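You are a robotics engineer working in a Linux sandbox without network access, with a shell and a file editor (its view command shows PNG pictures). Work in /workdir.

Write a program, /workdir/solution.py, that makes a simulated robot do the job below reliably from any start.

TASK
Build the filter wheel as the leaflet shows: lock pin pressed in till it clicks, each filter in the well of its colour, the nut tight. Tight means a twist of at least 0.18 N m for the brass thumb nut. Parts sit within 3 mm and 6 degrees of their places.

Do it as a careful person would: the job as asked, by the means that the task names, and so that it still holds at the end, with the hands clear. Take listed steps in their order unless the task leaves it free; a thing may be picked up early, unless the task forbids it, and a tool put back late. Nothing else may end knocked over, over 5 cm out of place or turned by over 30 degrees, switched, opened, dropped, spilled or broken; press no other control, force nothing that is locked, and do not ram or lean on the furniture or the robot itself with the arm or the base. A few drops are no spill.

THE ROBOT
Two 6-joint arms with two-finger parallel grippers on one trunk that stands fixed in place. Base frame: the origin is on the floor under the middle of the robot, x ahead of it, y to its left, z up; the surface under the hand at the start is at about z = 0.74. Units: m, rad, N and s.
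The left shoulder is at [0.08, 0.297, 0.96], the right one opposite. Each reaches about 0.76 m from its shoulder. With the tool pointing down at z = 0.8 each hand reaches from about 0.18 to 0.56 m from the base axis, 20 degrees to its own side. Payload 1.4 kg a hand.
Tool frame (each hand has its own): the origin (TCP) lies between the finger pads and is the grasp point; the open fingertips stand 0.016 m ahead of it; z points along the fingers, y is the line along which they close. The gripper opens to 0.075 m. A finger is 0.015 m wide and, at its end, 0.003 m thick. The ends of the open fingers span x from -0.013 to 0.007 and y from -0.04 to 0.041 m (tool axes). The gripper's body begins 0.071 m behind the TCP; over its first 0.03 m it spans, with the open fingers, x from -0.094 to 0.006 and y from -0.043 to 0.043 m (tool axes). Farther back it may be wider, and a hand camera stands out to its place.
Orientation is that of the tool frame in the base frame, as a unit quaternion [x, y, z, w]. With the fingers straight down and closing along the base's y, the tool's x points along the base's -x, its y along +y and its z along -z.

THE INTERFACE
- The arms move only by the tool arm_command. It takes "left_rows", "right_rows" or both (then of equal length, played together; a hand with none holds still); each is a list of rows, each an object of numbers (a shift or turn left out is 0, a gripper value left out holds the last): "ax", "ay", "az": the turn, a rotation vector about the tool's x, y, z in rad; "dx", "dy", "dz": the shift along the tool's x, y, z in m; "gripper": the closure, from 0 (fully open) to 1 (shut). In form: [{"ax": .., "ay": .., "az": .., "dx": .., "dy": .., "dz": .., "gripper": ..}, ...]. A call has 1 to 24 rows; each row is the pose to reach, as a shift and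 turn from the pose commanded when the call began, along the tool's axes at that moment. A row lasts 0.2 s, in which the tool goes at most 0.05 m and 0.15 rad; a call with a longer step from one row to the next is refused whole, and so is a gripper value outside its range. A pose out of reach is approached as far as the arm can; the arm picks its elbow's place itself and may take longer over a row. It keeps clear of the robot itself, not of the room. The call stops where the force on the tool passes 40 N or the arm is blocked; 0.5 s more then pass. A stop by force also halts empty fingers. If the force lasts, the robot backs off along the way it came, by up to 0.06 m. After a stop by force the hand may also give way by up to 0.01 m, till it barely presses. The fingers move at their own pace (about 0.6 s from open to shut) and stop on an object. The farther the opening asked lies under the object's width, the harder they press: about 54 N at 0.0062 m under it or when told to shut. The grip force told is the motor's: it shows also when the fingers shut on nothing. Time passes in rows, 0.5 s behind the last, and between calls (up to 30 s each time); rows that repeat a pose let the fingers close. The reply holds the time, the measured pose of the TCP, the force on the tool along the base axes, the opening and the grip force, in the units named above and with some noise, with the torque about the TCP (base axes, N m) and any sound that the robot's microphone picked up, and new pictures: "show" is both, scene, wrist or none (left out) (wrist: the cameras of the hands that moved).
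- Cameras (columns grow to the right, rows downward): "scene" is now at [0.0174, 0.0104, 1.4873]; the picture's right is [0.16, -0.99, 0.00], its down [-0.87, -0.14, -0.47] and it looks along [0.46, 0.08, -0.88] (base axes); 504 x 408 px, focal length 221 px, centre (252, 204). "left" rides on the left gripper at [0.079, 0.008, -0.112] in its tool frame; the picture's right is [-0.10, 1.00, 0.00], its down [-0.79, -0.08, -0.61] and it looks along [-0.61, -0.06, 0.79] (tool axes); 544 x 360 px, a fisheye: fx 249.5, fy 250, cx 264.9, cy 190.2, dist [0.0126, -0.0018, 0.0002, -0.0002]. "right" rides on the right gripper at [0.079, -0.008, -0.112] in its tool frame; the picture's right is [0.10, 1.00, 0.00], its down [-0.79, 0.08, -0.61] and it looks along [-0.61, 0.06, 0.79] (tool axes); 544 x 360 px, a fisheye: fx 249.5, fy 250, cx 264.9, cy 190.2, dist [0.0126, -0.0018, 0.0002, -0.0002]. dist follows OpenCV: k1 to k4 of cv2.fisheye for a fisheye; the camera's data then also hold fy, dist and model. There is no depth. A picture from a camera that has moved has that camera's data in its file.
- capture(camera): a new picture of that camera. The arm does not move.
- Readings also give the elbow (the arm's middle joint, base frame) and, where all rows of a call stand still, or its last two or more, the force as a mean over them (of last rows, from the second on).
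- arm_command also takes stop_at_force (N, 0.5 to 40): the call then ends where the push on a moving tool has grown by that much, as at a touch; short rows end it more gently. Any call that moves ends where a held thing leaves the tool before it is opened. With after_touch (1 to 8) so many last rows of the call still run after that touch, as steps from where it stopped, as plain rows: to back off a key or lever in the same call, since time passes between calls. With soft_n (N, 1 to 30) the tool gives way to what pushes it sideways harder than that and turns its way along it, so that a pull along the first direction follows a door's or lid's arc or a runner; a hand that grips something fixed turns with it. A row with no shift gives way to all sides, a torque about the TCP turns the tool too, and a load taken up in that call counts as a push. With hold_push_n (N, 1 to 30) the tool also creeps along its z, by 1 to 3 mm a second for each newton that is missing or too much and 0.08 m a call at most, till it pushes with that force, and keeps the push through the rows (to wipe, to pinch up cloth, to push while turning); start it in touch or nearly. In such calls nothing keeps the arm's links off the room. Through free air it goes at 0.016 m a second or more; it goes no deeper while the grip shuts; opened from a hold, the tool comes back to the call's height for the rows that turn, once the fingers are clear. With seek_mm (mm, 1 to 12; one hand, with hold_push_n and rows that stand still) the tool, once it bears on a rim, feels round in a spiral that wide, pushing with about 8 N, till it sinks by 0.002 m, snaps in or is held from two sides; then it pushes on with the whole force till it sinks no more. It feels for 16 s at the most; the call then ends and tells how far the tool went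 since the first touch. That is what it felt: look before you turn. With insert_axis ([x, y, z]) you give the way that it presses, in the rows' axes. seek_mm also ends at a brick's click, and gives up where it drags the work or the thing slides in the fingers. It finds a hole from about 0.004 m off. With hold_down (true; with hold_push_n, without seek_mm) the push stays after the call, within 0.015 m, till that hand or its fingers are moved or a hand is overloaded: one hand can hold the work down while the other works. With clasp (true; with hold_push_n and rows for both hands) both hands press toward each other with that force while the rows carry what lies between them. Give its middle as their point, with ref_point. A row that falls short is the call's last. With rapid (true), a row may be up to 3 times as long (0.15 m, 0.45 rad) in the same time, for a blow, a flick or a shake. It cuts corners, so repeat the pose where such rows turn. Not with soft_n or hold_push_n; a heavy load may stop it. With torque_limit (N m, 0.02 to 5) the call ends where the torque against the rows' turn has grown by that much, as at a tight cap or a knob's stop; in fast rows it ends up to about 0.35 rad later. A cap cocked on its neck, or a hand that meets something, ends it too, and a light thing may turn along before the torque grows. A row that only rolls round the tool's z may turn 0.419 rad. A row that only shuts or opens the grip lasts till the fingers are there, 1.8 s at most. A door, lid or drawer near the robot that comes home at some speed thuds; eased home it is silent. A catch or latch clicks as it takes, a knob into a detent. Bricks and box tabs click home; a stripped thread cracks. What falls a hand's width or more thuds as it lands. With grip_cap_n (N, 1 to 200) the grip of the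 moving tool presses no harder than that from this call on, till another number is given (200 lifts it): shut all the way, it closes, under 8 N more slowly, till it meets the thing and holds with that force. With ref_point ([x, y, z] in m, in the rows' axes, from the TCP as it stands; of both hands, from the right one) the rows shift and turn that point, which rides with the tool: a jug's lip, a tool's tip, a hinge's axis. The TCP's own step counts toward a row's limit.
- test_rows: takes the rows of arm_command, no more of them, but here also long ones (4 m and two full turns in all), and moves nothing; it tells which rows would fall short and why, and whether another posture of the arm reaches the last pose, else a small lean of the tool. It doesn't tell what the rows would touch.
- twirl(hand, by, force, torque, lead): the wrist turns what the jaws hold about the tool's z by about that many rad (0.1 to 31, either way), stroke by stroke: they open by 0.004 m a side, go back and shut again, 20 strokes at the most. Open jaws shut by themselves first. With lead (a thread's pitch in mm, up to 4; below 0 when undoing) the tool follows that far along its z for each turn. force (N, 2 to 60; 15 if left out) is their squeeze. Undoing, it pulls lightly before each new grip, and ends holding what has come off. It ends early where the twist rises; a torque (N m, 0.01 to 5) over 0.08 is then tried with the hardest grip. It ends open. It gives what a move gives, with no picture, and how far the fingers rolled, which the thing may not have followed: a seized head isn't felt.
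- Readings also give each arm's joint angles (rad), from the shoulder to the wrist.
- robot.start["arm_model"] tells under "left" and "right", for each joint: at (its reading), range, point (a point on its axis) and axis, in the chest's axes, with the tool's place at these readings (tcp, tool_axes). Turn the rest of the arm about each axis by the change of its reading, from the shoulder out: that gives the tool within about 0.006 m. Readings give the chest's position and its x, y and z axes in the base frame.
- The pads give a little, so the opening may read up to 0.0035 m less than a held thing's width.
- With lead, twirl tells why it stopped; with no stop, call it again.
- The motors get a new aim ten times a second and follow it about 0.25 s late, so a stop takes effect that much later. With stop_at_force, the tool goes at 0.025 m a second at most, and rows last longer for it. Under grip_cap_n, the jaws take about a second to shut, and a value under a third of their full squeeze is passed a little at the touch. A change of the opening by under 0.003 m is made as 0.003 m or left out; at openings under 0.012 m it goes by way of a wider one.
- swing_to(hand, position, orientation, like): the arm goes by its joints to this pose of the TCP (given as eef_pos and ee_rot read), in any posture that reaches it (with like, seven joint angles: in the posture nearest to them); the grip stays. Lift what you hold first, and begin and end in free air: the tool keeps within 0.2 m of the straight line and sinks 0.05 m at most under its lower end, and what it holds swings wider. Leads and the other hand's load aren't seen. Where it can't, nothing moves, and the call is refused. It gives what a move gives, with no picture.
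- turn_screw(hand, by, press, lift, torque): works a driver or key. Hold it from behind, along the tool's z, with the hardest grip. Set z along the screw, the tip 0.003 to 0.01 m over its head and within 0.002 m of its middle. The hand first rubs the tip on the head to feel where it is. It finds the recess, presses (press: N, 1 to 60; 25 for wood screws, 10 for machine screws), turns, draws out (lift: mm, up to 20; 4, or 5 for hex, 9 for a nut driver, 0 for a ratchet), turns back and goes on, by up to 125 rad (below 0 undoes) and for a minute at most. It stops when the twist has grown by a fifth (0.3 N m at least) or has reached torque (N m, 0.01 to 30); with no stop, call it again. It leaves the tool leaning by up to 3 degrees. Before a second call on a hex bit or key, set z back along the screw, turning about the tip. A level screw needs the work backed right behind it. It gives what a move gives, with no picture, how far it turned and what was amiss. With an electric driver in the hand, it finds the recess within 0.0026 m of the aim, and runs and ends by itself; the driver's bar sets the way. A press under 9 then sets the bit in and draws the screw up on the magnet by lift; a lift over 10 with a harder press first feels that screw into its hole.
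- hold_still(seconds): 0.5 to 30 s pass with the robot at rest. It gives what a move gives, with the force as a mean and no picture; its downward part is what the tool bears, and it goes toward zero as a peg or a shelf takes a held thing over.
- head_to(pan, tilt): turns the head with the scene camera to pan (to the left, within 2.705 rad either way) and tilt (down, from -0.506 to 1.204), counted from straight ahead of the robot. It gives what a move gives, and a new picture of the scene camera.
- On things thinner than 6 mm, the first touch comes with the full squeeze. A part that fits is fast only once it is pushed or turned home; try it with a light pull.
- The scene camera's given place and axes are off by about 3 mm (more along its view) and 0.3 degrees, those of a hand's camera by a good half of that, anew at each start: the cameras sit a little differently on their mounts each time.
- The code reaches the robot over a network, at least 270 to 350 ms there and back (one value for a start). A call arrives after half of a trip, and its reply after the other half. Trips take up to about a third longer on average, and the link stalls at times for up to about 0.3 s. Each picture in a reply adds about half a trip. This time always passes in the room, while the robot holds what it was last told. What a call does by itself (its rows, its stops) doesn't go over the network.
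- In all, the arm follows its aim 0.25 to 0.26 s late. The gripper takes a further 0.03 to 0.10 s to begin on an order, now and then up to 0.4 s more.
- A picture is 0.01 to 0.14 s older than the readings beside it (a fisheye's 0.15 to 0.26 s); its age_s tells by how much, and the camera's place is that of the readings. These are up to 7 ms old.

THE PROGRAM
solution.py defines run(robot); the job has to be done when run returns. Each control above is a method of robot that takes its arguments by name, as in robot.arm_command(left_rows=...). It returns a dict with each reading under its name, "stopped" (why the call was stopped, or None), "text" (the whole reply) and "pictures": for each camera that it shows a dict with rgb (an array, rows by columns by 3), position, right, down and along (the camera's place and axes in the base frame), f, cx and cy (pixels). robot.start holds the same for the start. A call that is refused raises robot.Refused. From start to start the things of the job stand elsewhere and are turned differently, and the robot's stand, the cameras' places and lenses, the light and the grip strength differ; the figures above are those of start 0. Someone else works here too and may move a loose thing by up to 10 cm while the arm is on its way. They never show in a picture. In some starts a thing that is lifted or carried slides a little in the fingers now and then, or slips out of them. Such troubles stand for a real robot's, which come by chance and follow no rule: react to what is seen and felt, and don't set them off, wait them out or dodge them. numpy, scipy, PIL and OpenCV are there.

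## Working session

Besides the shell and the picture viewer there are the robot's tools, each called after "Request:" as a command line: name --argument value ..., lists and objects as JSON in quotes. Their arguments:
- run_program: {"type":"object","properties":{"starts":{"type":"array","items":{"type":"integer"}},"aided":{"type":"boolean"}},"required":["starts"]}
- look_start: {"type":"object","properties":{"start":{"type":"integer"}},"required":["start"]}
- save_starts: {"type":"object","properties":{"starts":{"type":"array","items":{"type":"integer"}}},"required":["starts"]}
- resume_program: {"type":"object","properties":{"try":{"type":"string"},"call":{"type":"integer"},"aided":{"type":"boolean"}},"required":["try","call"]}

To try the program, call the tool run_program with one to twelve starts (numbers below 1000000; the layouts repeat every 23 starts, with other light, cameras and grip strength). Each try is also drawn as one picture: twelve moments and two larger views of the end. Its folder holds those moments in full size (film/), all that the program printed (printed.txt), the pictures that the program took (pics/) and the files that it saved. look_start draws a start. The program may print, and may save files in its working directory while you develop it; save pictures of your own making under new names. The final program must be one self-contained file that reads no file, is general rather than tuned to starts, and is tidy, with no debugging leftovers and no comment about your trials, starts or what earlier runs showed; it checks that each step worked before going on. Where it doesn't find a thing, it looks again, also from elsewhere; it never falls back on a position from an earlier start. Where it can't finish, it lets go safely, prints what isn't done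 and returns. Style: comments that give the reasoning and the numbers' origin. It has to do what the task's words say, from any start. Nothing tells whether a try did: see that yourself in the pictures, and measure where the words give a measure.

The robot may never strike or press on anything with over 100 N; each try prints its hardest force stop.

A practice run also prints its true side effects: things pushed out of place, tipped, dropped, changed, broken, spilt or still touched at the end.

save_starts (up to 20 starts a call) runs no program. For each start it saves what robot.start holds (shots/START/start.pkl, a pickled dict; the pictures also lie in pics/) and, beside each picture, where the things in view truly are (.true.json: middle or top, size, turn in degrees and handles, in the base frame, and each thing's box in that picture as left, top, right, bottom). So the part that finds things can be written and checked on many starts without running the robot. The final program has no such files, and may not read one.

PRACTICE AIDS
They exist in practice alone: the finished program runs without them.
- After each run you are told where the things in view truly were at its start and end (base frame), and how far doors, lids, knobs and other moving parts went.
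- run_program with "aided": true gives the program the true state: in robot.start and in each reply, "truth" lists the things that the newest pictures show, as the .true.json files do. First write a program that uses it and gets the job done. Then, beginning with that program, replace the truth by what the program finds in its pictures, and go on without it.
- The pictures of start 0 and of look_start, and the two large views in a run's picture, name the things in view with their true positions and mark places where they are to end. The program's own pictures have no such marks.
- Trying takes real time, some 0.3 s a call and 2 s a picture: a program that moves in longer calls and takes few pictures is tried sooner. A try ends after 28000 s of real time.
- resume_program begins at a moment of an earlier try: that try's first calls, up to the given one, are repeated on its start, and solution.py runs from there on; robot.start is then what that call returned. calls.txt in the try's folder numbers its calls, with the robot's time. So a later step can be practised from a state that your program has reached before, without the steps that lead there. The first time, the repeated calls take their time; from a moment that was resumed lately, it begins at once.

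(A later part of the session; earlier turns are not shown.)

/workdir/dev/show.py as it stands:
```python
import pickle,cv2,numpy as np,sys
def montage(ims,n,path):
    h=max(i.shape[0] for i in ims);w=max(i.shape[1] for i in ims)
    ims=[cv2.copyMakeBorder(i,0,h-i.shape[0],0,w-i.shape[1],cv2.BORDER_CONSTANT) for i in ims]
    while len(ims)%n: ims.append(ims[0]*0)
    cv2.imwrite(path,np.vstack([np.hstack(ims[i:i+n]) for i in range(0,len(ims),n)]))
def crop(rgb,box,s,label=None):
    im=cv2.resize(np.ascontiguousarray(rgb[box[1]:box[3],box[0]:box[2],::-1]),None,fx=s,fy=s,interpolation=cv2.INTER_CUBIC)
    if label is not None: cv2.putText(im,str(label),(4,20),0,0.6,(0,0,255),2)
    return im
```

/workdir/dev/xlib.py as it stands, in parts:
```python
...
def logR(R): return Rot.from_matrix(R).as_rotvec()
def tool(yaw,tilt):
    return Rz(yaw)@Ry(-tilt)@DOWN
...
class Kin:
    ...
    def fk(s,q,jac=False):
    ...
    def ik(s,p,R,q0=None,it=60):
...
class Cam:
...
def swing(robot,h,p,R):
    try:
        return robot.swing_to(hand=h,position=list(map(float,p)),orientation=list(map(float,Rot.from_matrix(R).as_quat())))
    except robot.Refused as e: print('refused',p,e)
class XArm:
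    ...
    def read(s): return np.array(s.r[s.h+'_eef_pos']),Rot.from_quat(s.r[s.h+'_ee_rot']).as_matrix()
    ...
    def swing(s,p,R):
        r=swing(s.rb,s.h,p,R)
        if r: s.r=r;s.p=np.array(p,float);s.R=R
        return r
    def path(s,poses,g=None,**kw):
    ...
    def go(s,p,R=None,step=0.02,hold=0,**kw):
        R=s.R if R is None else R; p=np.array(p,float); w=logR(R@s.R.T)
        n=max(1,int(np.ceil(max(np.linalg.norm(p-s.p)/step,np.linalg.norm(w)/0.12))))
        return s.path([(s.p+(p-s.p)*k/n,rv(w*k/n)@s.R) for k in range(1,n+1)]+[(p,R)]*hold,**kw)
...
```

View /workdir/tmp/a.png

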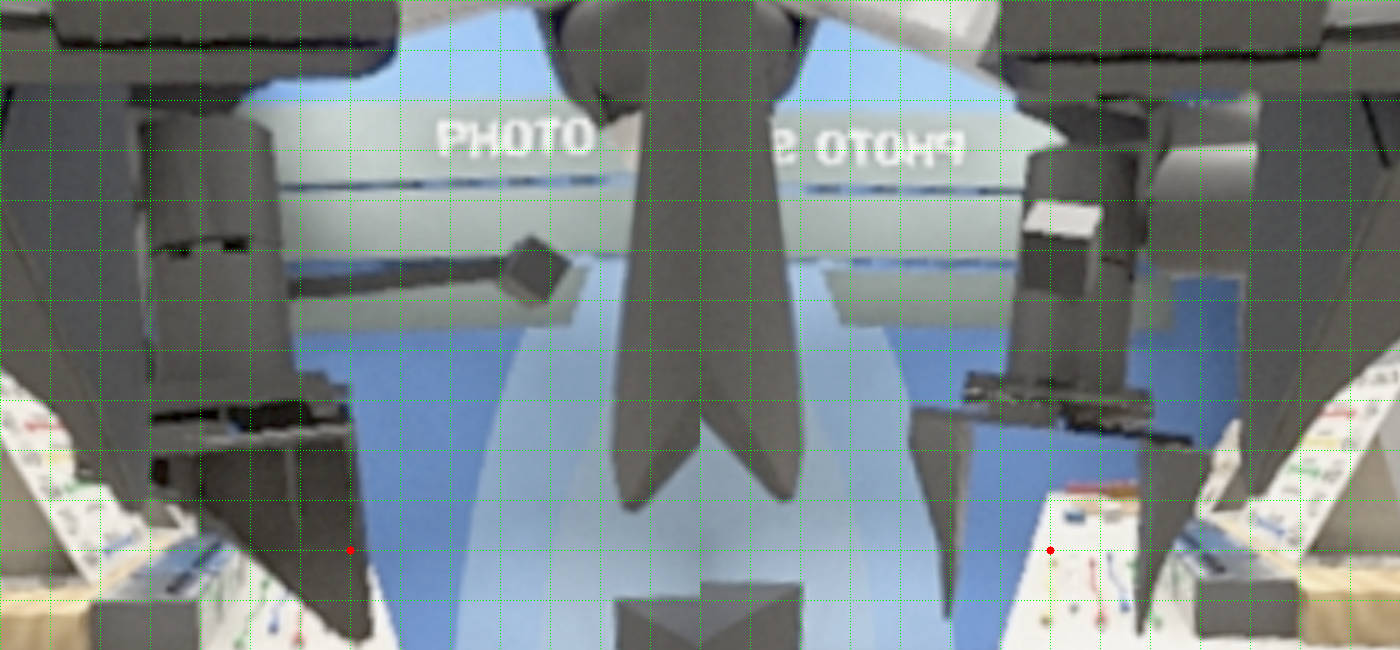

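```bash
cd /workdir
python3 - <<'E'
import sys; sys.path.insert(0,'dev')
from show import *
from xlib import *
np.set_printoptions(linewidth=200,suppress=True,precision=1)
ims=[]
for s in range(23):
    d=pickle.load(open(f'shots/{s}/start.pkl','rb')); o=[s]
    for h in('left','right'):
        c=Cam(d['pictures'][h]);p=np.array(d[h+'_eef_pos']);R=Rot.from_quat(d[h+'_ee_rot']).as_matrix()
        o+=[np.round(p*1e3).astype(int),(c.p-p)@R*1e3,np.degrees(logR(R.T@c.R))]
        if h=='left': o+=[c.f[0],c.c]
    c=d['pictures']['scene']; 
    if s<12: print(*o,c['f'],c['rgb'].shape[:2],d['pictures']['left']['rgb'].shape[:2])
    if s<12: ims.append(crop(d['pictures']['right' if s%2 else 'left']['rgb'],(0,0,544,360),.85,s))
montage(ims,4,'tmp/a.png')
E
```

```text
0 [ 296  260 1033] [  79.6    7.8 -110.8] [-28.6 -31.3  91.8] 249.5 [264.9 190.2] [ 293 -414 1001] [  80.2   -8.1 -112.4] [-30.6 -27.7  81.1] 221.0 (408, 504) (360, 544)
1 [ 297  259 1003] [  79.6    7.8 -110.8] [-28.4 -31.3  91.7] 249.5 [264.9 190.2] [ 298 -405 1000] [  80.1   -8.9 -112.6] [-30.6 -27.7  81. ] 248.9 (408, 504) (360, 544)
2 [ 309  126 1004] [  78.6    7.1 -111.1] [-28.5 -31.4  91.8] 249.5 [264.9 190.2] [ 311 -124 1004] [  78.4   -8.3 -112.5] [-30.6 -27.8  81.1] 237.7 (408, 504) (360, 544)
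3 [ 245  118 1033] [  78.9    8.5 -110.5] [-28.6 -31.4  91.7] 249.5 [264.9 190.2] [ 304 -135 1003] [  80.1   -6.5 -112.3] [-30.7 -27.9  81. ] 241.2 (408, 504) (360, 544)
4 [ 272  449 1002] [  79.2    8.6 -110.8] [-28.4 -31.4  91.7] 249.5 [264.9 190.2] [ 252 -475 1002] [  80.3   -7.  -112.4] [-30.6 -27.7  81.1] 242.9 (408, 504) (360, 544)
5 [ 310  130 1004] [  78.2    7.4 -110.7] [-28.4 -31.3  91.7] 249.5 [264.9 190.2] [ 273 -445 1002] [  77.6   -7.2 -112.7] [-30.5 -27.6  81.1] 251.8 (408, 504) (360, 544)
6 [ 298  152 1003] [  78.8    7.6 -111. ] [-28.3 -31.4  91.7] 249.5 [264.9 190.2] [ 262 -461 1002] [  78.2   -8.8 -112.5] [-30.5 -27.6  81. ] 217.9 (408, 504) (360, 544)
7 [ 287  271 1032] [  78.6    8.1 -110.7] [-28.5 -31.5  91.8] 249.5 [264.9 190.2] [ 303 -395 1002] [  77.8   -6.8 -112.6] [-30.7 -27.9  81.1] 251.8 (408, 504) (360, 544)
8 [ 286  170 1003] [  79.3    8.  -111.3] [-28.4 -31.4  91.8] 249.5 [264.9 190.2] [ 268  -51 1003] [  80.1   -7.3 -112.8] [-30.5 -27.8  81.1] 210.7 (408, 504) (360, 544)
9 [ 298  151 1004] [  79.7    8.1 -111. ] [-28.4 -31.4  91.7] 249.5 [264.9 190.2] [ 286 -429 1003] [  80.2   -7.7 -112.6] [-30.6 -27.8  81.2] 218.3 (408, 504) (360, 544)
10 [ 308  132 1004] [  79.3    8.4 -110.7] [-28.5 -31.3  91.8] 249.5 [264.9 190.2] [ 253 -476 1003] [  80.4   -7.1 -112.6] [-30.6 -27.7  81.1] 255.9 (408, 504) (360, 544)
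11 [ 265   68 1005] [  79.1    8.2 -111.4] [-28.5 -31.4  91.8] 249.5 [264.9 190.2] [ 215 -506 1004] [  79.8   -6.9 -112.3] [-30.6 -27.8  81.1] 198.3 (408, 504) (360, 544)
```

View /workdir/tmp/a.png

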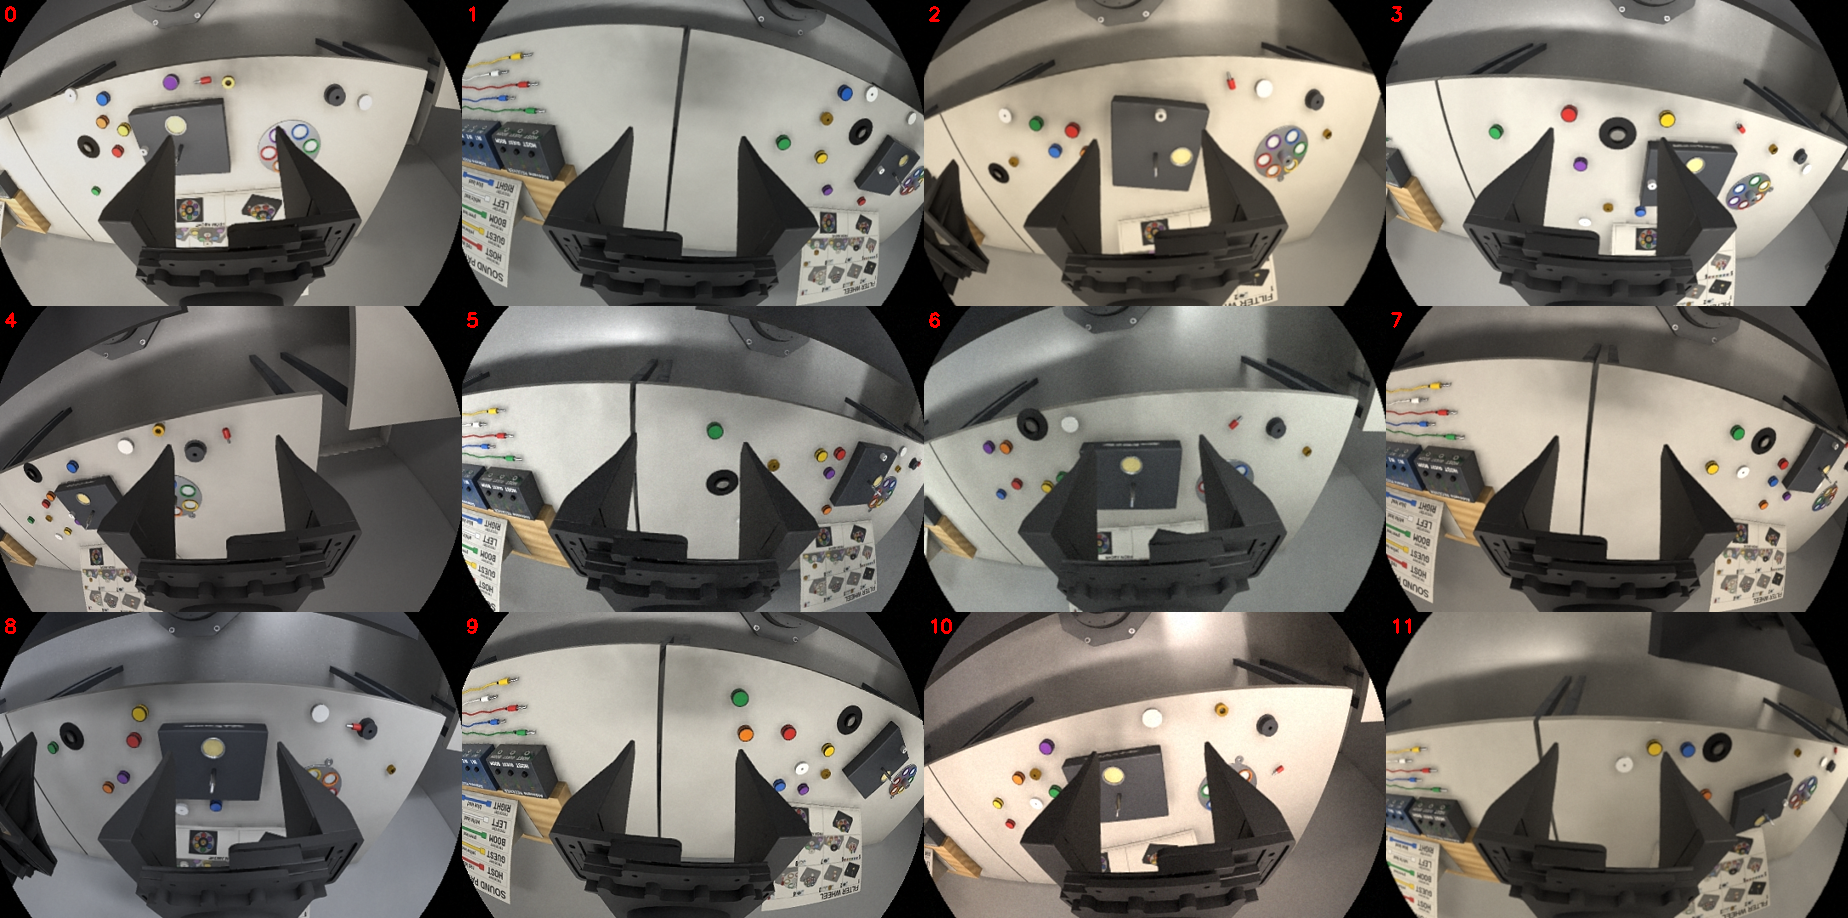

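```bash
cd /workdir; cat > solution.py <<'E'
import sys; sys.path.insert(0,'/workdir/dev')
from xlib import *
def run(robot):
    log=[]; arms={h:XArm(robot,h) for h in('left','right')}; K={h:Kin(robot.start['arm_model'][h]) for h in arms}
    S={'left':np.array([.06,.3,0]),'right':np.array([.06,-.3,0])}
    def pol(h,az,r,z): a=np.radians(az); return S[h]+[r*np.cos(a),r*np.sin(a),z]
    def park(h): s=1 if h=='left' else -1; arms[h].swing(pol(h,50*s,.27,1.0),tool(np.radians(50*s),0))
    def snap(h,tag,g=None):
        A=arms[h]; r=A.path([(A.p,A.R)]*(2 if g is None else 5),g=g,show='wrist')
        log.append(dict(tag=tag,hand=h,cmd=(A.p,A.R),read={k:v for k,v in r.items() if k not in('pictures','text')},pic=r['pictures'][h]))
    for h in arms: park(h)
    heads=[]
    for pan,tilt in ((0.15,1.0),(0.15,0.6)):
        r=robot.head_to(pan=pan,tilt=tilt); heads.append(dict(pic=r['pictures']['scene'],truth=r['truth']))
    T={t['name']:np.array(t['centre']) for t in heads[0]['truth']}
    for h,poses in (('left',[(25,.33,.93,25,0,0),(0,.30,.95,-40,0,.3),(-15,.45,.92,-15,20,.6),(-25,.30,.93,20,0,.9),(-40,.42,.92,-40,10,.45),(-30,.55,.92,-30,40,0)]),
                    ('right',[(0,.33,.93,0,0,0),(20,.30,.95,60,0,.3),(10,.45,.92,10,20,.6),(35,.32,.93,-10,0,.9),(42,.44,.92,42,10,.45),(25,.55,.92,25,40,0)])):
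        A=arms[h]
        for az,r,z,yaw,tilt,g in poses:
            if A.swing(pol(h,az,r,z),tool(np.radians(yaw),np.radians(tilt))): snap(h,'survey',g)
        for n,P in T.items():
            if 'lamp' in n or 'leaflet' in n: continue
            d={k:np.linalg.norm((P-S[k])[:2]) for k in S}
            if min(d,key=d.get)!=h: continue
            v=P-S[h]; a=np.arctan2(v[1],v[0])
            for tilt in (0,10,20,30,40):
                R=tool(a,np.radians(tilt)); p=P-R[:,2]*0.05; p[2]=0.825+(0.03 if tilt==40 else 0)
                if K[h].ik(p+[.01,0,.05],R)[1]: break
            else: continue
            A.go([*A.p[:2],max(A.p[2],.88)]); A.go([*p[:2],.88],R,step=0.04) if np.linalg.norm(p[:2]-A.p[:2])<0.0 else A.swing([*p[:2],.88],R)
            if np.linalg.norm(A.p[:2]-p[:2])>.001: continue
            A.go(p); snap(h,n)
        A.go([*A.p[:2],max(A.p[2],.88)]); park(h)
    pickle.dump(dict(log=log,heads=heads,model=robot.start['arm_model'],start=robot.start),open('log.pkl','wb'))
E
```

```text
(no output)
```

Request:
run_program --starts '[1,2,3,4,5,6,7,8]' --aided true

```text
start 1: the program ran to its end; ended at 135 s after 88 calls; force stops 0; side effects: none; picture: runs/008_start1/film.png
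truly, at the start (base frame, m): filter viewer lamp middle [0.438, 0.213, 0.792], turned -95.0 degrees; opal diffuser middle [0.27, 0.183, 0.746], turned -63.0 degrees; brass collar middle [0.309, 0.366, 0.747], turned -36.0 degrees; filter turret middle [0.483, 0.491, 0.757], turned 67.0 degrees; red filter cell middle [0.595, 0.216, 0.748], turned 74.0 degrees; orange filter cell middle [0.551, -0.207, 0.748], turned -45.0 degrees; yellow filter cell middle [0.451, -0.075, 0.748], turned 27.0 degrees; green filter cell middle [0.431, -0.193, 0.748], turned -157.0 degrees; blue filter cell middle [0.285, -0.097, 0.748], turned 112.0 degrees; purple filter cell middle [0.558, 0.018, 0.748], turned -178.0 degrees; keeper ring middle [0.363, 0.014, 0.747], turned -66.0 degrees; thick washer middle [0.264, -0.02, 0.745], turned -53.0 degrees; brass thumb nut middle [0.352, -0.115, 0.747], turned 110.0 degrees; lock pin middle [0.287, 0.434, 0.747], turned 34.0 degrees; pin holder middle [0.325, 0.525, 0.75], turned -90.0 degrees
truly, at the end (base frame, m): filter viewer lamp middle [0.438, 0.213, 0.792], turned -95.0 degrees; opal diffuser middle [0.27, 0.183, 0.746], turned -63.0 degrees; brass collar middle [0.309, 0.366, 0.747], turned -36.0 degrees; filter turret middle [0.483, 0.491, 0.757], turned 67.0 degrees; red filter cell middle [0.595, 0.216, 0.748], turned 74.0 degrees; orange filter cell middle [0.516, -0.248, 0.748], turned -45.0 degrees; yellow filter cell middle [0.451, -0.075, 0.748], turned 27.0 degrees; green filter cell middle [0.431, -0.193, 0.748], turned -157.0 degrees; blue filter cell middle [0.285, -0.097, 0.748], turned 112.0 degrees; purple filter cell middle [0.558, 0.018, 0.748], turned -178.0 degrees; keeper ring middle [0.363, 0.014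, 0.747], turned -66.0 degrees; brass thumb nut middle [0.352, -0.115, 0.747], turned 110.0 degrees; lock pin middle [0.287, 0.434, 0.747], turned 34.0 degrees; pin holder middle [0.325, 0.525, 0.75], turned -90.0 degrees

start 2: the program ran to its end; ended at 133 s after 88 calls; force stops 0; side effects: none; picture: runs/008_start2/film.png
truly, at the start (base frame, m): filter viewer lamp middle [0.469, 0.117, 0.792], turned 169.0 degrees; opal diffuser middle [0.354, 0.337, 0.746], turned 56.0 degrees; brass collar middle [0.464, 0.552, 0.747], turned -87.0 degrees; filter turret middle [0.53, 0.427, 0.757], turned 15.0 degrees; red filter cell middle [0.415, -0.052, 0.748], turned -152.0 degrees; orange filter cell middle [0.476, -0.035, 0.748], turned -92.0 degrees; yellow filter cell middle [0.568, -0.081, 0.748], turned -156.0 degrees; green filter cell middle [0.387, -0.133, 0.748], turned 177.0 degrees; blue filter cell middle [0.461, -0.112, 0.748], turned 121.0 degrees; purple filter cell middle [0.676, -0.091, 0.748], turned -174.0 degrees; keeper ring middle [0.521, -0.343, 0.747], turned 155.0 degrees; thick washer middle [0.353, -0.21, 0.745], turned 20.0 degrees; brass thumb nut middle [0.48, -0.251, 0.747], turned 30.0 degrees; lock pin middle [0.339, 0.266, 0.747], turned -160.0 degrees; pin holder middle [0.375, 0.475, 0.75], turned -90.0 degrees
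truly, at the end (base frame, m): filter viewer lamp middle [0.469, 0.117, 0.792], turned 169.0 degrees; opal diffuser middle [0.354, 0.337, 0.746], turned 56.0 degrees; brass collar middle [0.464, 0.552, 0.747], turned -87.0 degrees; filter turret middle [0.53, 0.427, 0.757], turned 15.0 degrees; red filter cell middle [0.415, -0.052, 0.748], turned -152.0 degrees; orange filter cell middle [0.476, -0.035, 0.748], turned -92.0 degrees; yellow filter cell middle [0.568, -0.081, 0.748], turned -156.0 degrees; green filter cell middle [0.387, -0.133, 0.748], turned 177.0 degrees; blue filter cell middle [0.461, -0.112, 0.748], turned 121.0 degrees; purple filter cell middle [0.676, -0.091, 0.748], turned -174.0 degrees; keeper ring middle [0.521, -0.343, 0.747], turned 155.0 degrees; thick washer middle [0.353, -0.21, 0.745], turned 20.0 degrees; brass thumb nut middle [0.48, -0.251, 0.747], turned 30.0 degrees; lock pin middle [0.339, 0.266, 0.747], turned -160.0 degrees; pin holder middle [0.375, 0.475, 0.75], turned -90.0 degrees

start 3: the program ran to its end; ended at 126 s after 80 calls; force stops 0; side effects: none; picture: runs/008_start3/film.png
truly, at the start (base frame, m): filter viewer lamp middle [0.529, 0.069, 0.792], turned -84.0 degrees; opal diffuser middle [0.463, 0.498, 0.746], turned -121.0 degrees; brass collar middle [0.421, 0.294, 0.747], turned 22.0 degrees; filter turret middle [0.581, 0.322, 0.757], turned 103.0 degrees; red filter cell middle [0.41, -0.203, 0.748], turned -71.0 degrees; orange filter cell middle [0.567, -0.267, 0.748], turned 70.0 degrees; yellow filter cell middle [0.396, -0.015, 0.748], turned 12.0 degrees; green filter cell middle [0.467, -0.371, 0.748], turned -11.0 degrees; blue filter cell middle [0.682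, -0.007, 0.748], turned 61.0 degrees; purple filter cell middle [0.533, -0.177, 0.748], turned 178.0 degrees; keeper ring middle [0.448, -0.105, 0.747], turned -89.0 degrees; thick washer middle [0.757, -0.159, 0.745], turned -62.0 degrees; brass thumb nut middle [0.675, -0.098, 0.747], turned -96.0 degrees; lock pin middle [0.384, 0.157, 0.747], turned -121.0 degrees
truly, at the end (base frame, m): filter viewer lamp middle [0.529, 0.069, 0.792], turned -84.0 degrees; opal diffuser middle [0.463, 0.498, 0.746], turned -121.0 degrees; brass collar middle [0.421, 0.294, 0.747], turned 22.0 degrees; filter turret middle [0.581, 0.322, 0.757], turned 103.0 degrees; red filter cell middle [0.41, -0.203, 0.748], turned -71.0 degrees; orange filter cell middle [0.567, -0.267, 0.748], turned 70.0 degrees; yellow filter cell middle [0.396, -0.015, 0.748], turned 12.0 degrees; green filter cell middle [0.467, -0.371, 0.748], turned -11.0 degrees; blue filter cell middle [0.682, -0.007, 0.748], turned 61.0 degrees; purple filter cell middle [0.533, -0.177, 0.748], turned 178.0 degrees; keeper ring middle [0.448, -0.105, 0.747], turned -89.0 degrees; thick washer middle [0.757, -0.159, 0.745], turned -62.0 degrees; brass thumb nut middle [0.675, -0.098, 0.747], turned -96.0 degrees; lock pin middle [0.384, 0.157, 0.747], turned -121.0 degrees; pin holder middle [0.425, 0.425, 0.75], turned -90.0 degrees

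start 4: the program ran to its end; ended at 135 s after 88 calls; force stops 0; side effects: none; picture: runs/008_start4/film.png
truly, at the start (base frame, m): filter viewer lamp middle [0.532, 0.04, 0.792], turned -91.0 degrees; opal diffuser middle [0.377, 0.229, 0.746], turned -50.0 degrees; brass collar middle [0.358, 0.317, 0.747], turned -96.0 degrees; filter turret middle [0.563, 0.279, 0.757], turned 19.0 degrees; red filter cell middle [0.506, -0.192, 0.748], turned 148.0 degrees; orange filter cell middle [0.476, -0.13, 0.748], turned -72.0 degrees; yellow filter cell middle [0.659, -0.214, 0.748], turned -167.0 degrees; green filter cell middle [0.582, -0.399, 0.748], turned 143.0 degrees; blue filter cell middle [0.394, 0.048, 0.748], turned 108.0 degrees; purple filter cell middle [0.603, -0.098, 0.748], turned 89.0 degrees; keeper ring middle [0.382, -0.146, 0.747], turned 127.0 degrees; thick washer middle [0.697, -0.315, 0.745], turned 81.0 degrees; brass thumb nut middle [0.579, -0.254, 0.747], turned -66.0 degrees; lock pin middle [0.403, 0.447, 0.747], turned 4.0 degrees; pin holder middle [0.425, 0.375, 0.75], turned -90.0 degrees
truly, at the end (base frame, m): filter viewer lamp middle [0.532, 0.04, 0.792], turned -91.0 degrees; opal diffuser middle [0.377, 0.229, 0.746], turned -50.0 degrees; brass collar middle [0.358, 0.317, 0.747], turned -96.0 degrees; filter turret middle [0.563, 0.279, 0.757], turned 19.0 degrees; red filter cell middle [0.506, -0.192, 0.748], turned 148.0 degrees; orange filter cell middle [0.476, -0.13, 0.748], turned -72.0 degrees; yellow filter cell middle [0.659, -0.214, 0.748], turned -167.0 degrees; green filter cell middle [0.582, -0.399, 0.748], turned 143.0 degrees; blue filter cell middle [0.394, 0.048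, 0.748], turned 108.0 degrees; purple filter cell middle [0.603, -0.098, 0.748], turned 89.0 degrees; keeper ring middle [0.382, -0.146, 0.747], turned 127.0 degrees; thick washer middle [0.697, -0.315, 0.745], turned 81.0 degrees; brass thumb nut middle [0.579, -0.254, 0.747], turned -66.0 degrees; lock pin middle [0.403, 0.447, 0.747], turned 4.0 degrees; pin holder middle [0.425, 0.375, 0.75], turned -90.0 degrees

start 5: the program ran to its end; ended at 130 s after 88 calls; force stops 0; side effects: none; picture: runs/008_start5/film.png
truly, at the start (base frame, m): filter viewer lamp middle [0.443, 0.115, 0.792], turned -178.0 degrees; opal diffuser middle [0.339, 0.282, 0.746], turned -82.0 degrees; brass collar middle [0.407, 0.318, 0.747], turned -17.0 degrees; filter turret middle [0.531, 0.324, 0.757], turned -3.0 degrees; red filter cell middle [0.388, -0.031, 0.748], turned -87.0 degrees; orange filter cell middle [0.587, 0.045, 0.748], turned 63.0 degrees; yellow filter cell middle [0.4, -0.092, 0.748], turned 171.0 degrees; green filter cell middle [0.372, -0.366, 0.748], turned 54.0 degrees; blue filter cell middle [0.596, -0.108, 0.748], turned 32.0 degrees; purple filter cell middle [0.449, -0.034, 0.748], turned 108.0 degrees; keeper ring middle [0.505, -0.322, 0.747], turned -157.0 degrees; thick washer middle [0.626, -0.237, 0.745], turned 112.0 degrees; brass thumb nut middle [0.44, -0.215, 0.747], turned -27.0 degrees; lock pin middle [0.364, 0.481, 0.747], turned 163.0 degrees; pin holder middle [0.375, 0.425, 0.75], turned -90.0 degrees
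truly, at the end (base frame, m): filter viewer lamp middle [0.443, 0.115, 0.792], turned -178.0 degrees; opal diffuser middle [0.339, 0.282, 0.746], turned -82.0 degrees; brass collar middle [0.407, 0.318, 0.747], turned -17.0 degrees; filter turret middle [0.531, 0.324, 0.757], turned -3.0 degrees; red filter cell middle [0.388, -0.031, 0.748], turned -87.0 degrees; orange filter cell middle [0.587, 0.045, 0.748], turned 63.0 degrees; yellow filter cell middle [0.4, -0.092, 0.748], turned 171.0 degrees; green filter cell middle [0.372, -0.366, 0.748], turned 54.0 degrees; blue filter cell middle [0.578, -0.205, 0.748], turned 29.0 degrees; purple filter cell middle [0.449, -0.034, 0.748], turned 108.0 degrees; keeper ring middle [0.505, -0.322, 0.747], turned -157.0 degrees; thick washer middle [0.626, -0.237, 0.745], turned 112.0 degrees; brass thumb nut middle [0.44, -0.215, 0.747], turned -27.0 degrees; lock pin middle [0.364, 0.481, 0.747], turned 163.0 degrees; pin holder middle [0.375, 0.425, 0.75], turned -90.0 degrees

start 6: the program ran to its end; ended at 129 s after 88 calls; force stops 0; side effects: none; picture: runs/008_start6/film.png
truly, at the start (base frame, m): filter viewer lamp middle [0.522, 0.1, 0.792], turned -95.0 degrees; opal diffuser middle [0.379, -0.007, 0.746], turned -31.0 degrees; brass collar middle [0.495, 0.544, 0.747], turned -48.0 degrees; filter turret middle [0.595, 0.324, 0.757], turned -6.0 degrees; red filter cell middle [0.523, -0.219, 0.748], turned -164.0 degrees; orange filter cell middle [0.409, -0.19, 0.748], turned 180.0 degrees; yellow filter cell middle [0.54, -0.125, 0.748], turned 150.0 degrees; green filter cell middle [0.515, -0.07, 0.748], turned 175.0 degrees; blue filter cell middle [0.558, -0.302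, 0.748], turned -69.0 degrees; purple filter cell middle [0.401, -0.246, 0.748], turned -41.0 degrees; keeper ring middle [0.37, -0.099, 0.747], turned 72.0 degrees; thick washer middle [0.665, -0.203, 0.745], turned -104.0 degrees; brass thumb nut middle [0.596, -0.148, 0.747], turned 160.0 degrees; lock pin middle [0.408, 0.324, 0.747], turned 136.0 degrees; pin holder middle [0.425, 0.425, 0.75], turned -90.0 degrees
truly, at the end (base frame, m): filter viewer lamp middle [0.522, 0.1, 0.792], turned -95.0 degrees; opal diffuser middle [0.379, -0.007, 0.746], turned -31.0 degrees; brass collar middle [0.495, 0.544, 0.747], turned -48.0 degrees; filter turret middle [0.595, 0.324, 0.757], turned -6.0 degrees; red filter cell middle [0.523, -0.219, 0.748], turned -164.0 degrees; orange filter cell middle [0.409, -0.19, 0.748], turned 180.0 degrees; yellow filter cell middle [0.54, -0.125, 0.748], turned 150.0 degrees; green filter cell middle [0.515, -0.07, 0.748], turned 175.0 degrees; blue filter cell middle [0.558, -0.302, 0.748], turned -69.0 degrees; purple filter cell middle [0.401, -0.246, 0.748], turned -41.0 degrees; keeper ring middle [0.37, -0.099, 0.747], turned 72.0 degrees; thick washer middle [0.665, -0.203, 0.745], turned -104.0 degrees; brass thumb nut middle [0.596, -0.148, 0.747], turned 160.0 degrees; lock pin middle [0.408, 0.324, 0.747], turned 136.0 degrees; pin holder middle [0.425, 0.425, 0.75], turned -90.0 degrees

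start 7: the program ran to its end; ended at 143 s after 88 calls; force stops 0; side effects: none; picture: runs/008_start7/film.png
truly, at the start (base frame, m): filter viewer lamp middle [0.4, 0.24, 0.792], turned 179.0 degrees; opal diffuser middle [0.487, 0.377, 0.746], turned -113.0 degrees; brass collar middle [0.352, 0.368, 0.747], turned -18.0 degrees; filter turret middle [0.544, 0.54, 0.757], turned -171.0 degrees; red filter cell middle [0.432, 0.098, 0.748], turned 48.0 degrees; orange filter cell middle [0.594, 0.138, 0.748], turned 59.0 degrees; yellow filter cell middle [0.478, -0.132, 0.748], turned -26.0 degrees; green filter cell middle [0.377, -0.109, 0.748], turned 111.0 degrees; blue filter cell middle [0.496, 0.104, 0.748], turned 180.0 degrees; purple filter cell middle [0.55, 0.226, 0.748], turned 83.0 degrees; keeper ring middle [0.385, -0.012, 0.747], turned -110.0 degrees; thick washer middle [0.48, -0.031, 0.745], turned -83.0 degrees; brass thumb nut middle [0.53, -0.186, 0.747], turned -107.0 degrees; lock pin middle [0.299, 0.403, 0.747], turned -120.0 degrees; pin holder middle [0.375, 0.525, 0.75], turned -90.0 degrees
truly, at the end (base frame, m): filter viewer lamp middle [0.4, 0.24, 0.792], turned 179.0 degrees; opal diffuser middle [0.487, 0.377, 0.746], turned -113.0 degrees; brass collar middle [0.352, 0.368, 0.747], turned -18.0 degrees; filter turret middle [0.544, 0.54, 0.757], turned -171.0 degrees; red filter cell middle [0.432, 0.098, 0.748], turned 48.0 degrees; orange filter cell middle [0.594, 0.138, 0.748], turned 59.0 degrees; yellow filter cell middle [0.478, -0.132, 0.748], turned -26.0 degrees; green filter cell middle [0.377, -0.109, 0.748], turned 111.0 degrees; blue filter cell middle [0.496, 0.104,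 0.748], turned 180.0 degrees; purple filter cell middle [0.55, 0.226, 0.748], turned 83.0 degrees; keeper ring middle [0.385, -0.012, 0.747], turned -110.0 degrees; thick washer middle [0.48, -0.031, 0.745], turned -83.0 degrees; brass thumb nut middle [0.53, -0.186, 0.747], turned -107.0 degrees; lock pin middle [0.299, 0.403, 0.747], turned -120.0 degrees; pin holder middle [0.375, 0.525, 0.75], turned -90.0 degrees

start 8: the program ran to its end; ended at 141 s after 88 calls; force stops 0; side effects: none; picture: runs/008_start8/film.png
truly, at the start (base frame, m): filter viewer lamp middle [0.46, 0.138, 0.792], turned -90.0 degrees; opal diffuser middle [0.341, 0.343, 0.746], turned -18.0 degrees; brass collar middle [0.47, 0.597, 0.747], turned -165.0 degrees; filter turret middle [0.535, 0.382, 0.757], turned 169.0 degrees; red filter cell middle [0.407, -0.032, 0.748], turned -29.0 degrees; orange filter cell middle [0.546, -0.15, 0.748], turned 140.0 degrees; yellow filter cell middle [0.346, -0.004, 0.748], turned 49.0 degrees; green filter cell middle [0.416, -0.29, 0.748], turned 85.0 degrees; blue filter cell middle [0.595, 0.138, 0.748], turned 5.0 degrees; purple filter cell middle [0.509, -0.089, 0.748], turned -120.0 degrees; keeper ring middle [0.392, -0.212, 0.747], turned 168.0 degrees; thick washer middle [0.617, 0.047, 0.745], turned -62.0 degrees; brass thumb nut middle [0.602, -0.012, 0.747], turned -30.0 degrees; lock pin middle [0.363, 0.427, 0.747], turned -130.0 degrees; pin holder middle [0.365, 0.467, 0.75], turned -61.0 degrees
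truly, at the end (base frame, m): filter viewer lamp middle [0.46, 0.138, 0.792], turned -90.0 degrees; opal diffuser middle [0.341, 0.343, 0.746], turned -18.0 degrees; brass collar middle [0.47, 0.597, 0.747], turned -165.0 degrees; filter turret middle [0.535, 0.382, 0.757], turned 169.0 degrees; red filter cell middle [0.407, -0.032, 0.748], turned -29.0 degrees; orange filter cell middle [0.546, -0.15, 0.748], turned 140.0 degrees; yellow filter cell middle [0.346, -0.004, 0.748], turned 49.0 degrees; green filter cell middle [0.416, -0.29, 0.748], turned 85.0 degrees; blue filter cell middle [0.595, 0.138, 0.748], turned 5.0 degrees; purple filter cell middle [0.509, -0.089, 0.748], turned -120.0 degrees; keeper ring middle [0.392, -0.212, 0.747], turned 168.0 degrees; thick washer middle [0.617, 0.047, 0.745], turned -62.0 degrees; brass thumb nut middle [0.602, -0.012, 0.747], turned -30.0 degrees; lock pin middle [0.363, 0.427, 0.747], turned -130.0 degrees; pin holder middle [0.365, 0.467, 0.75], turned -61.0 degrees
```

```bash
ls /workdir/runs
```

```text
003_start0
004_start0
005_start0
006_start0
007_start0
008_start1
008_start2
008_start3
008_start4
008_start5
008_start6
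008_start7
008_start8
```

```bash
cd /workdir
python3 - <<'E'
import sys; sys.path.insert(0,'dev')
from show import *
from xlib import *
np.set_printoptions(linewidth=200,suppress=True,precision=2)
for s in (1,2,5):
    D=pickle.load(open(f'runs/008_start{s}/log.pkl','rb'))
    for h in('left','right'):
        M=[];K=Kin(D['model'][h])
        for l in D['log']:
            if l['hand']!=h: continue
            c=Cam(l['pic']);p=np.array(l['read'][h+'_eef_pos']);R=Rot.from_quat(l['read'][h+'_ee_rot']).as_matrix()
            pf,Rf=K.fk(np.array(l['read'][h+'_joint angles'])[J])
            M.append(np.r_[(c.p-p)@R*1e3,np.degrees(logR(R.T@c.R)),(pf-p)*1e3,(c.p-pf)@Rf*1e3,l['read'][h+'_opening']*1e3])
        M=np.array(M);print(s,h,M.mean(0)[:12],M.std(0)[:12]); 
    print(M[:6,-1])
E
```

```text
1 left [  79.75    7.52 -110.99  -28.45  -31.34   91.71    0.09    0.01    0.1    79.85    7.48 -110.93] [0.22 0.32 0.3  0.05 0.06 0.04 0.25 0.31 0.21 0.28 0.4  0.31]
1 right [  80.12   -8.13 -112.76  -30.57  -27.69   81.06   -0.13    0.01   -0.12   80.05   -8.24 -112.81] [0.27 0.48 0.29 0.05 0.05 0.06 0.3  0.29 0.28 0.28 0.44 0.31]
[74.9 52.8 30.1  8.  40.9 74.9]
2 left [  79.04    7.32 -111.14  -28.45  -31.43   91.8    -0.04   -0.07   -0.07   78.95    7.27 -111.23] [0.24 0.19 0.11 0.05 0.04 0.05 0.35 0.24 0.33 0.21 0.21 0.23]
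2 right [  78.45   -8.68 -112.5   -30.57  -27.75   81.08   -0.07    0.04   -0.04   78.43   -8.72 -112.51] [0.26 0.22 0.21 0.04 0.06 0.03 0.2  0.25 0.25 0.32 0.25 0.26]
[75.2 52.8 30.   8.  40.8 75.2]
5 left [  78.64    7.55 -110.64  -28.36  -31.31   91.75   -0.1     0.12    0.04   78.65    7.39 -110.58] [0.33 0.3  0.2  0.05 0.04 0.05 0.2  0.32 0.28 0.48 0.42 0.27]
5 right [  77.63   -7.99 -112.36  -30.57  -27.63   81.1     0.15   -0.03    0.11   77.77   -7.92 -112.34] [0.26 0.57 0.39 0.06 0.06 0.05 0.25 0.25 0.26 0.19 0.62 0.37]
[74.9 53.  29.9  8.1 41.1 74.9]
```

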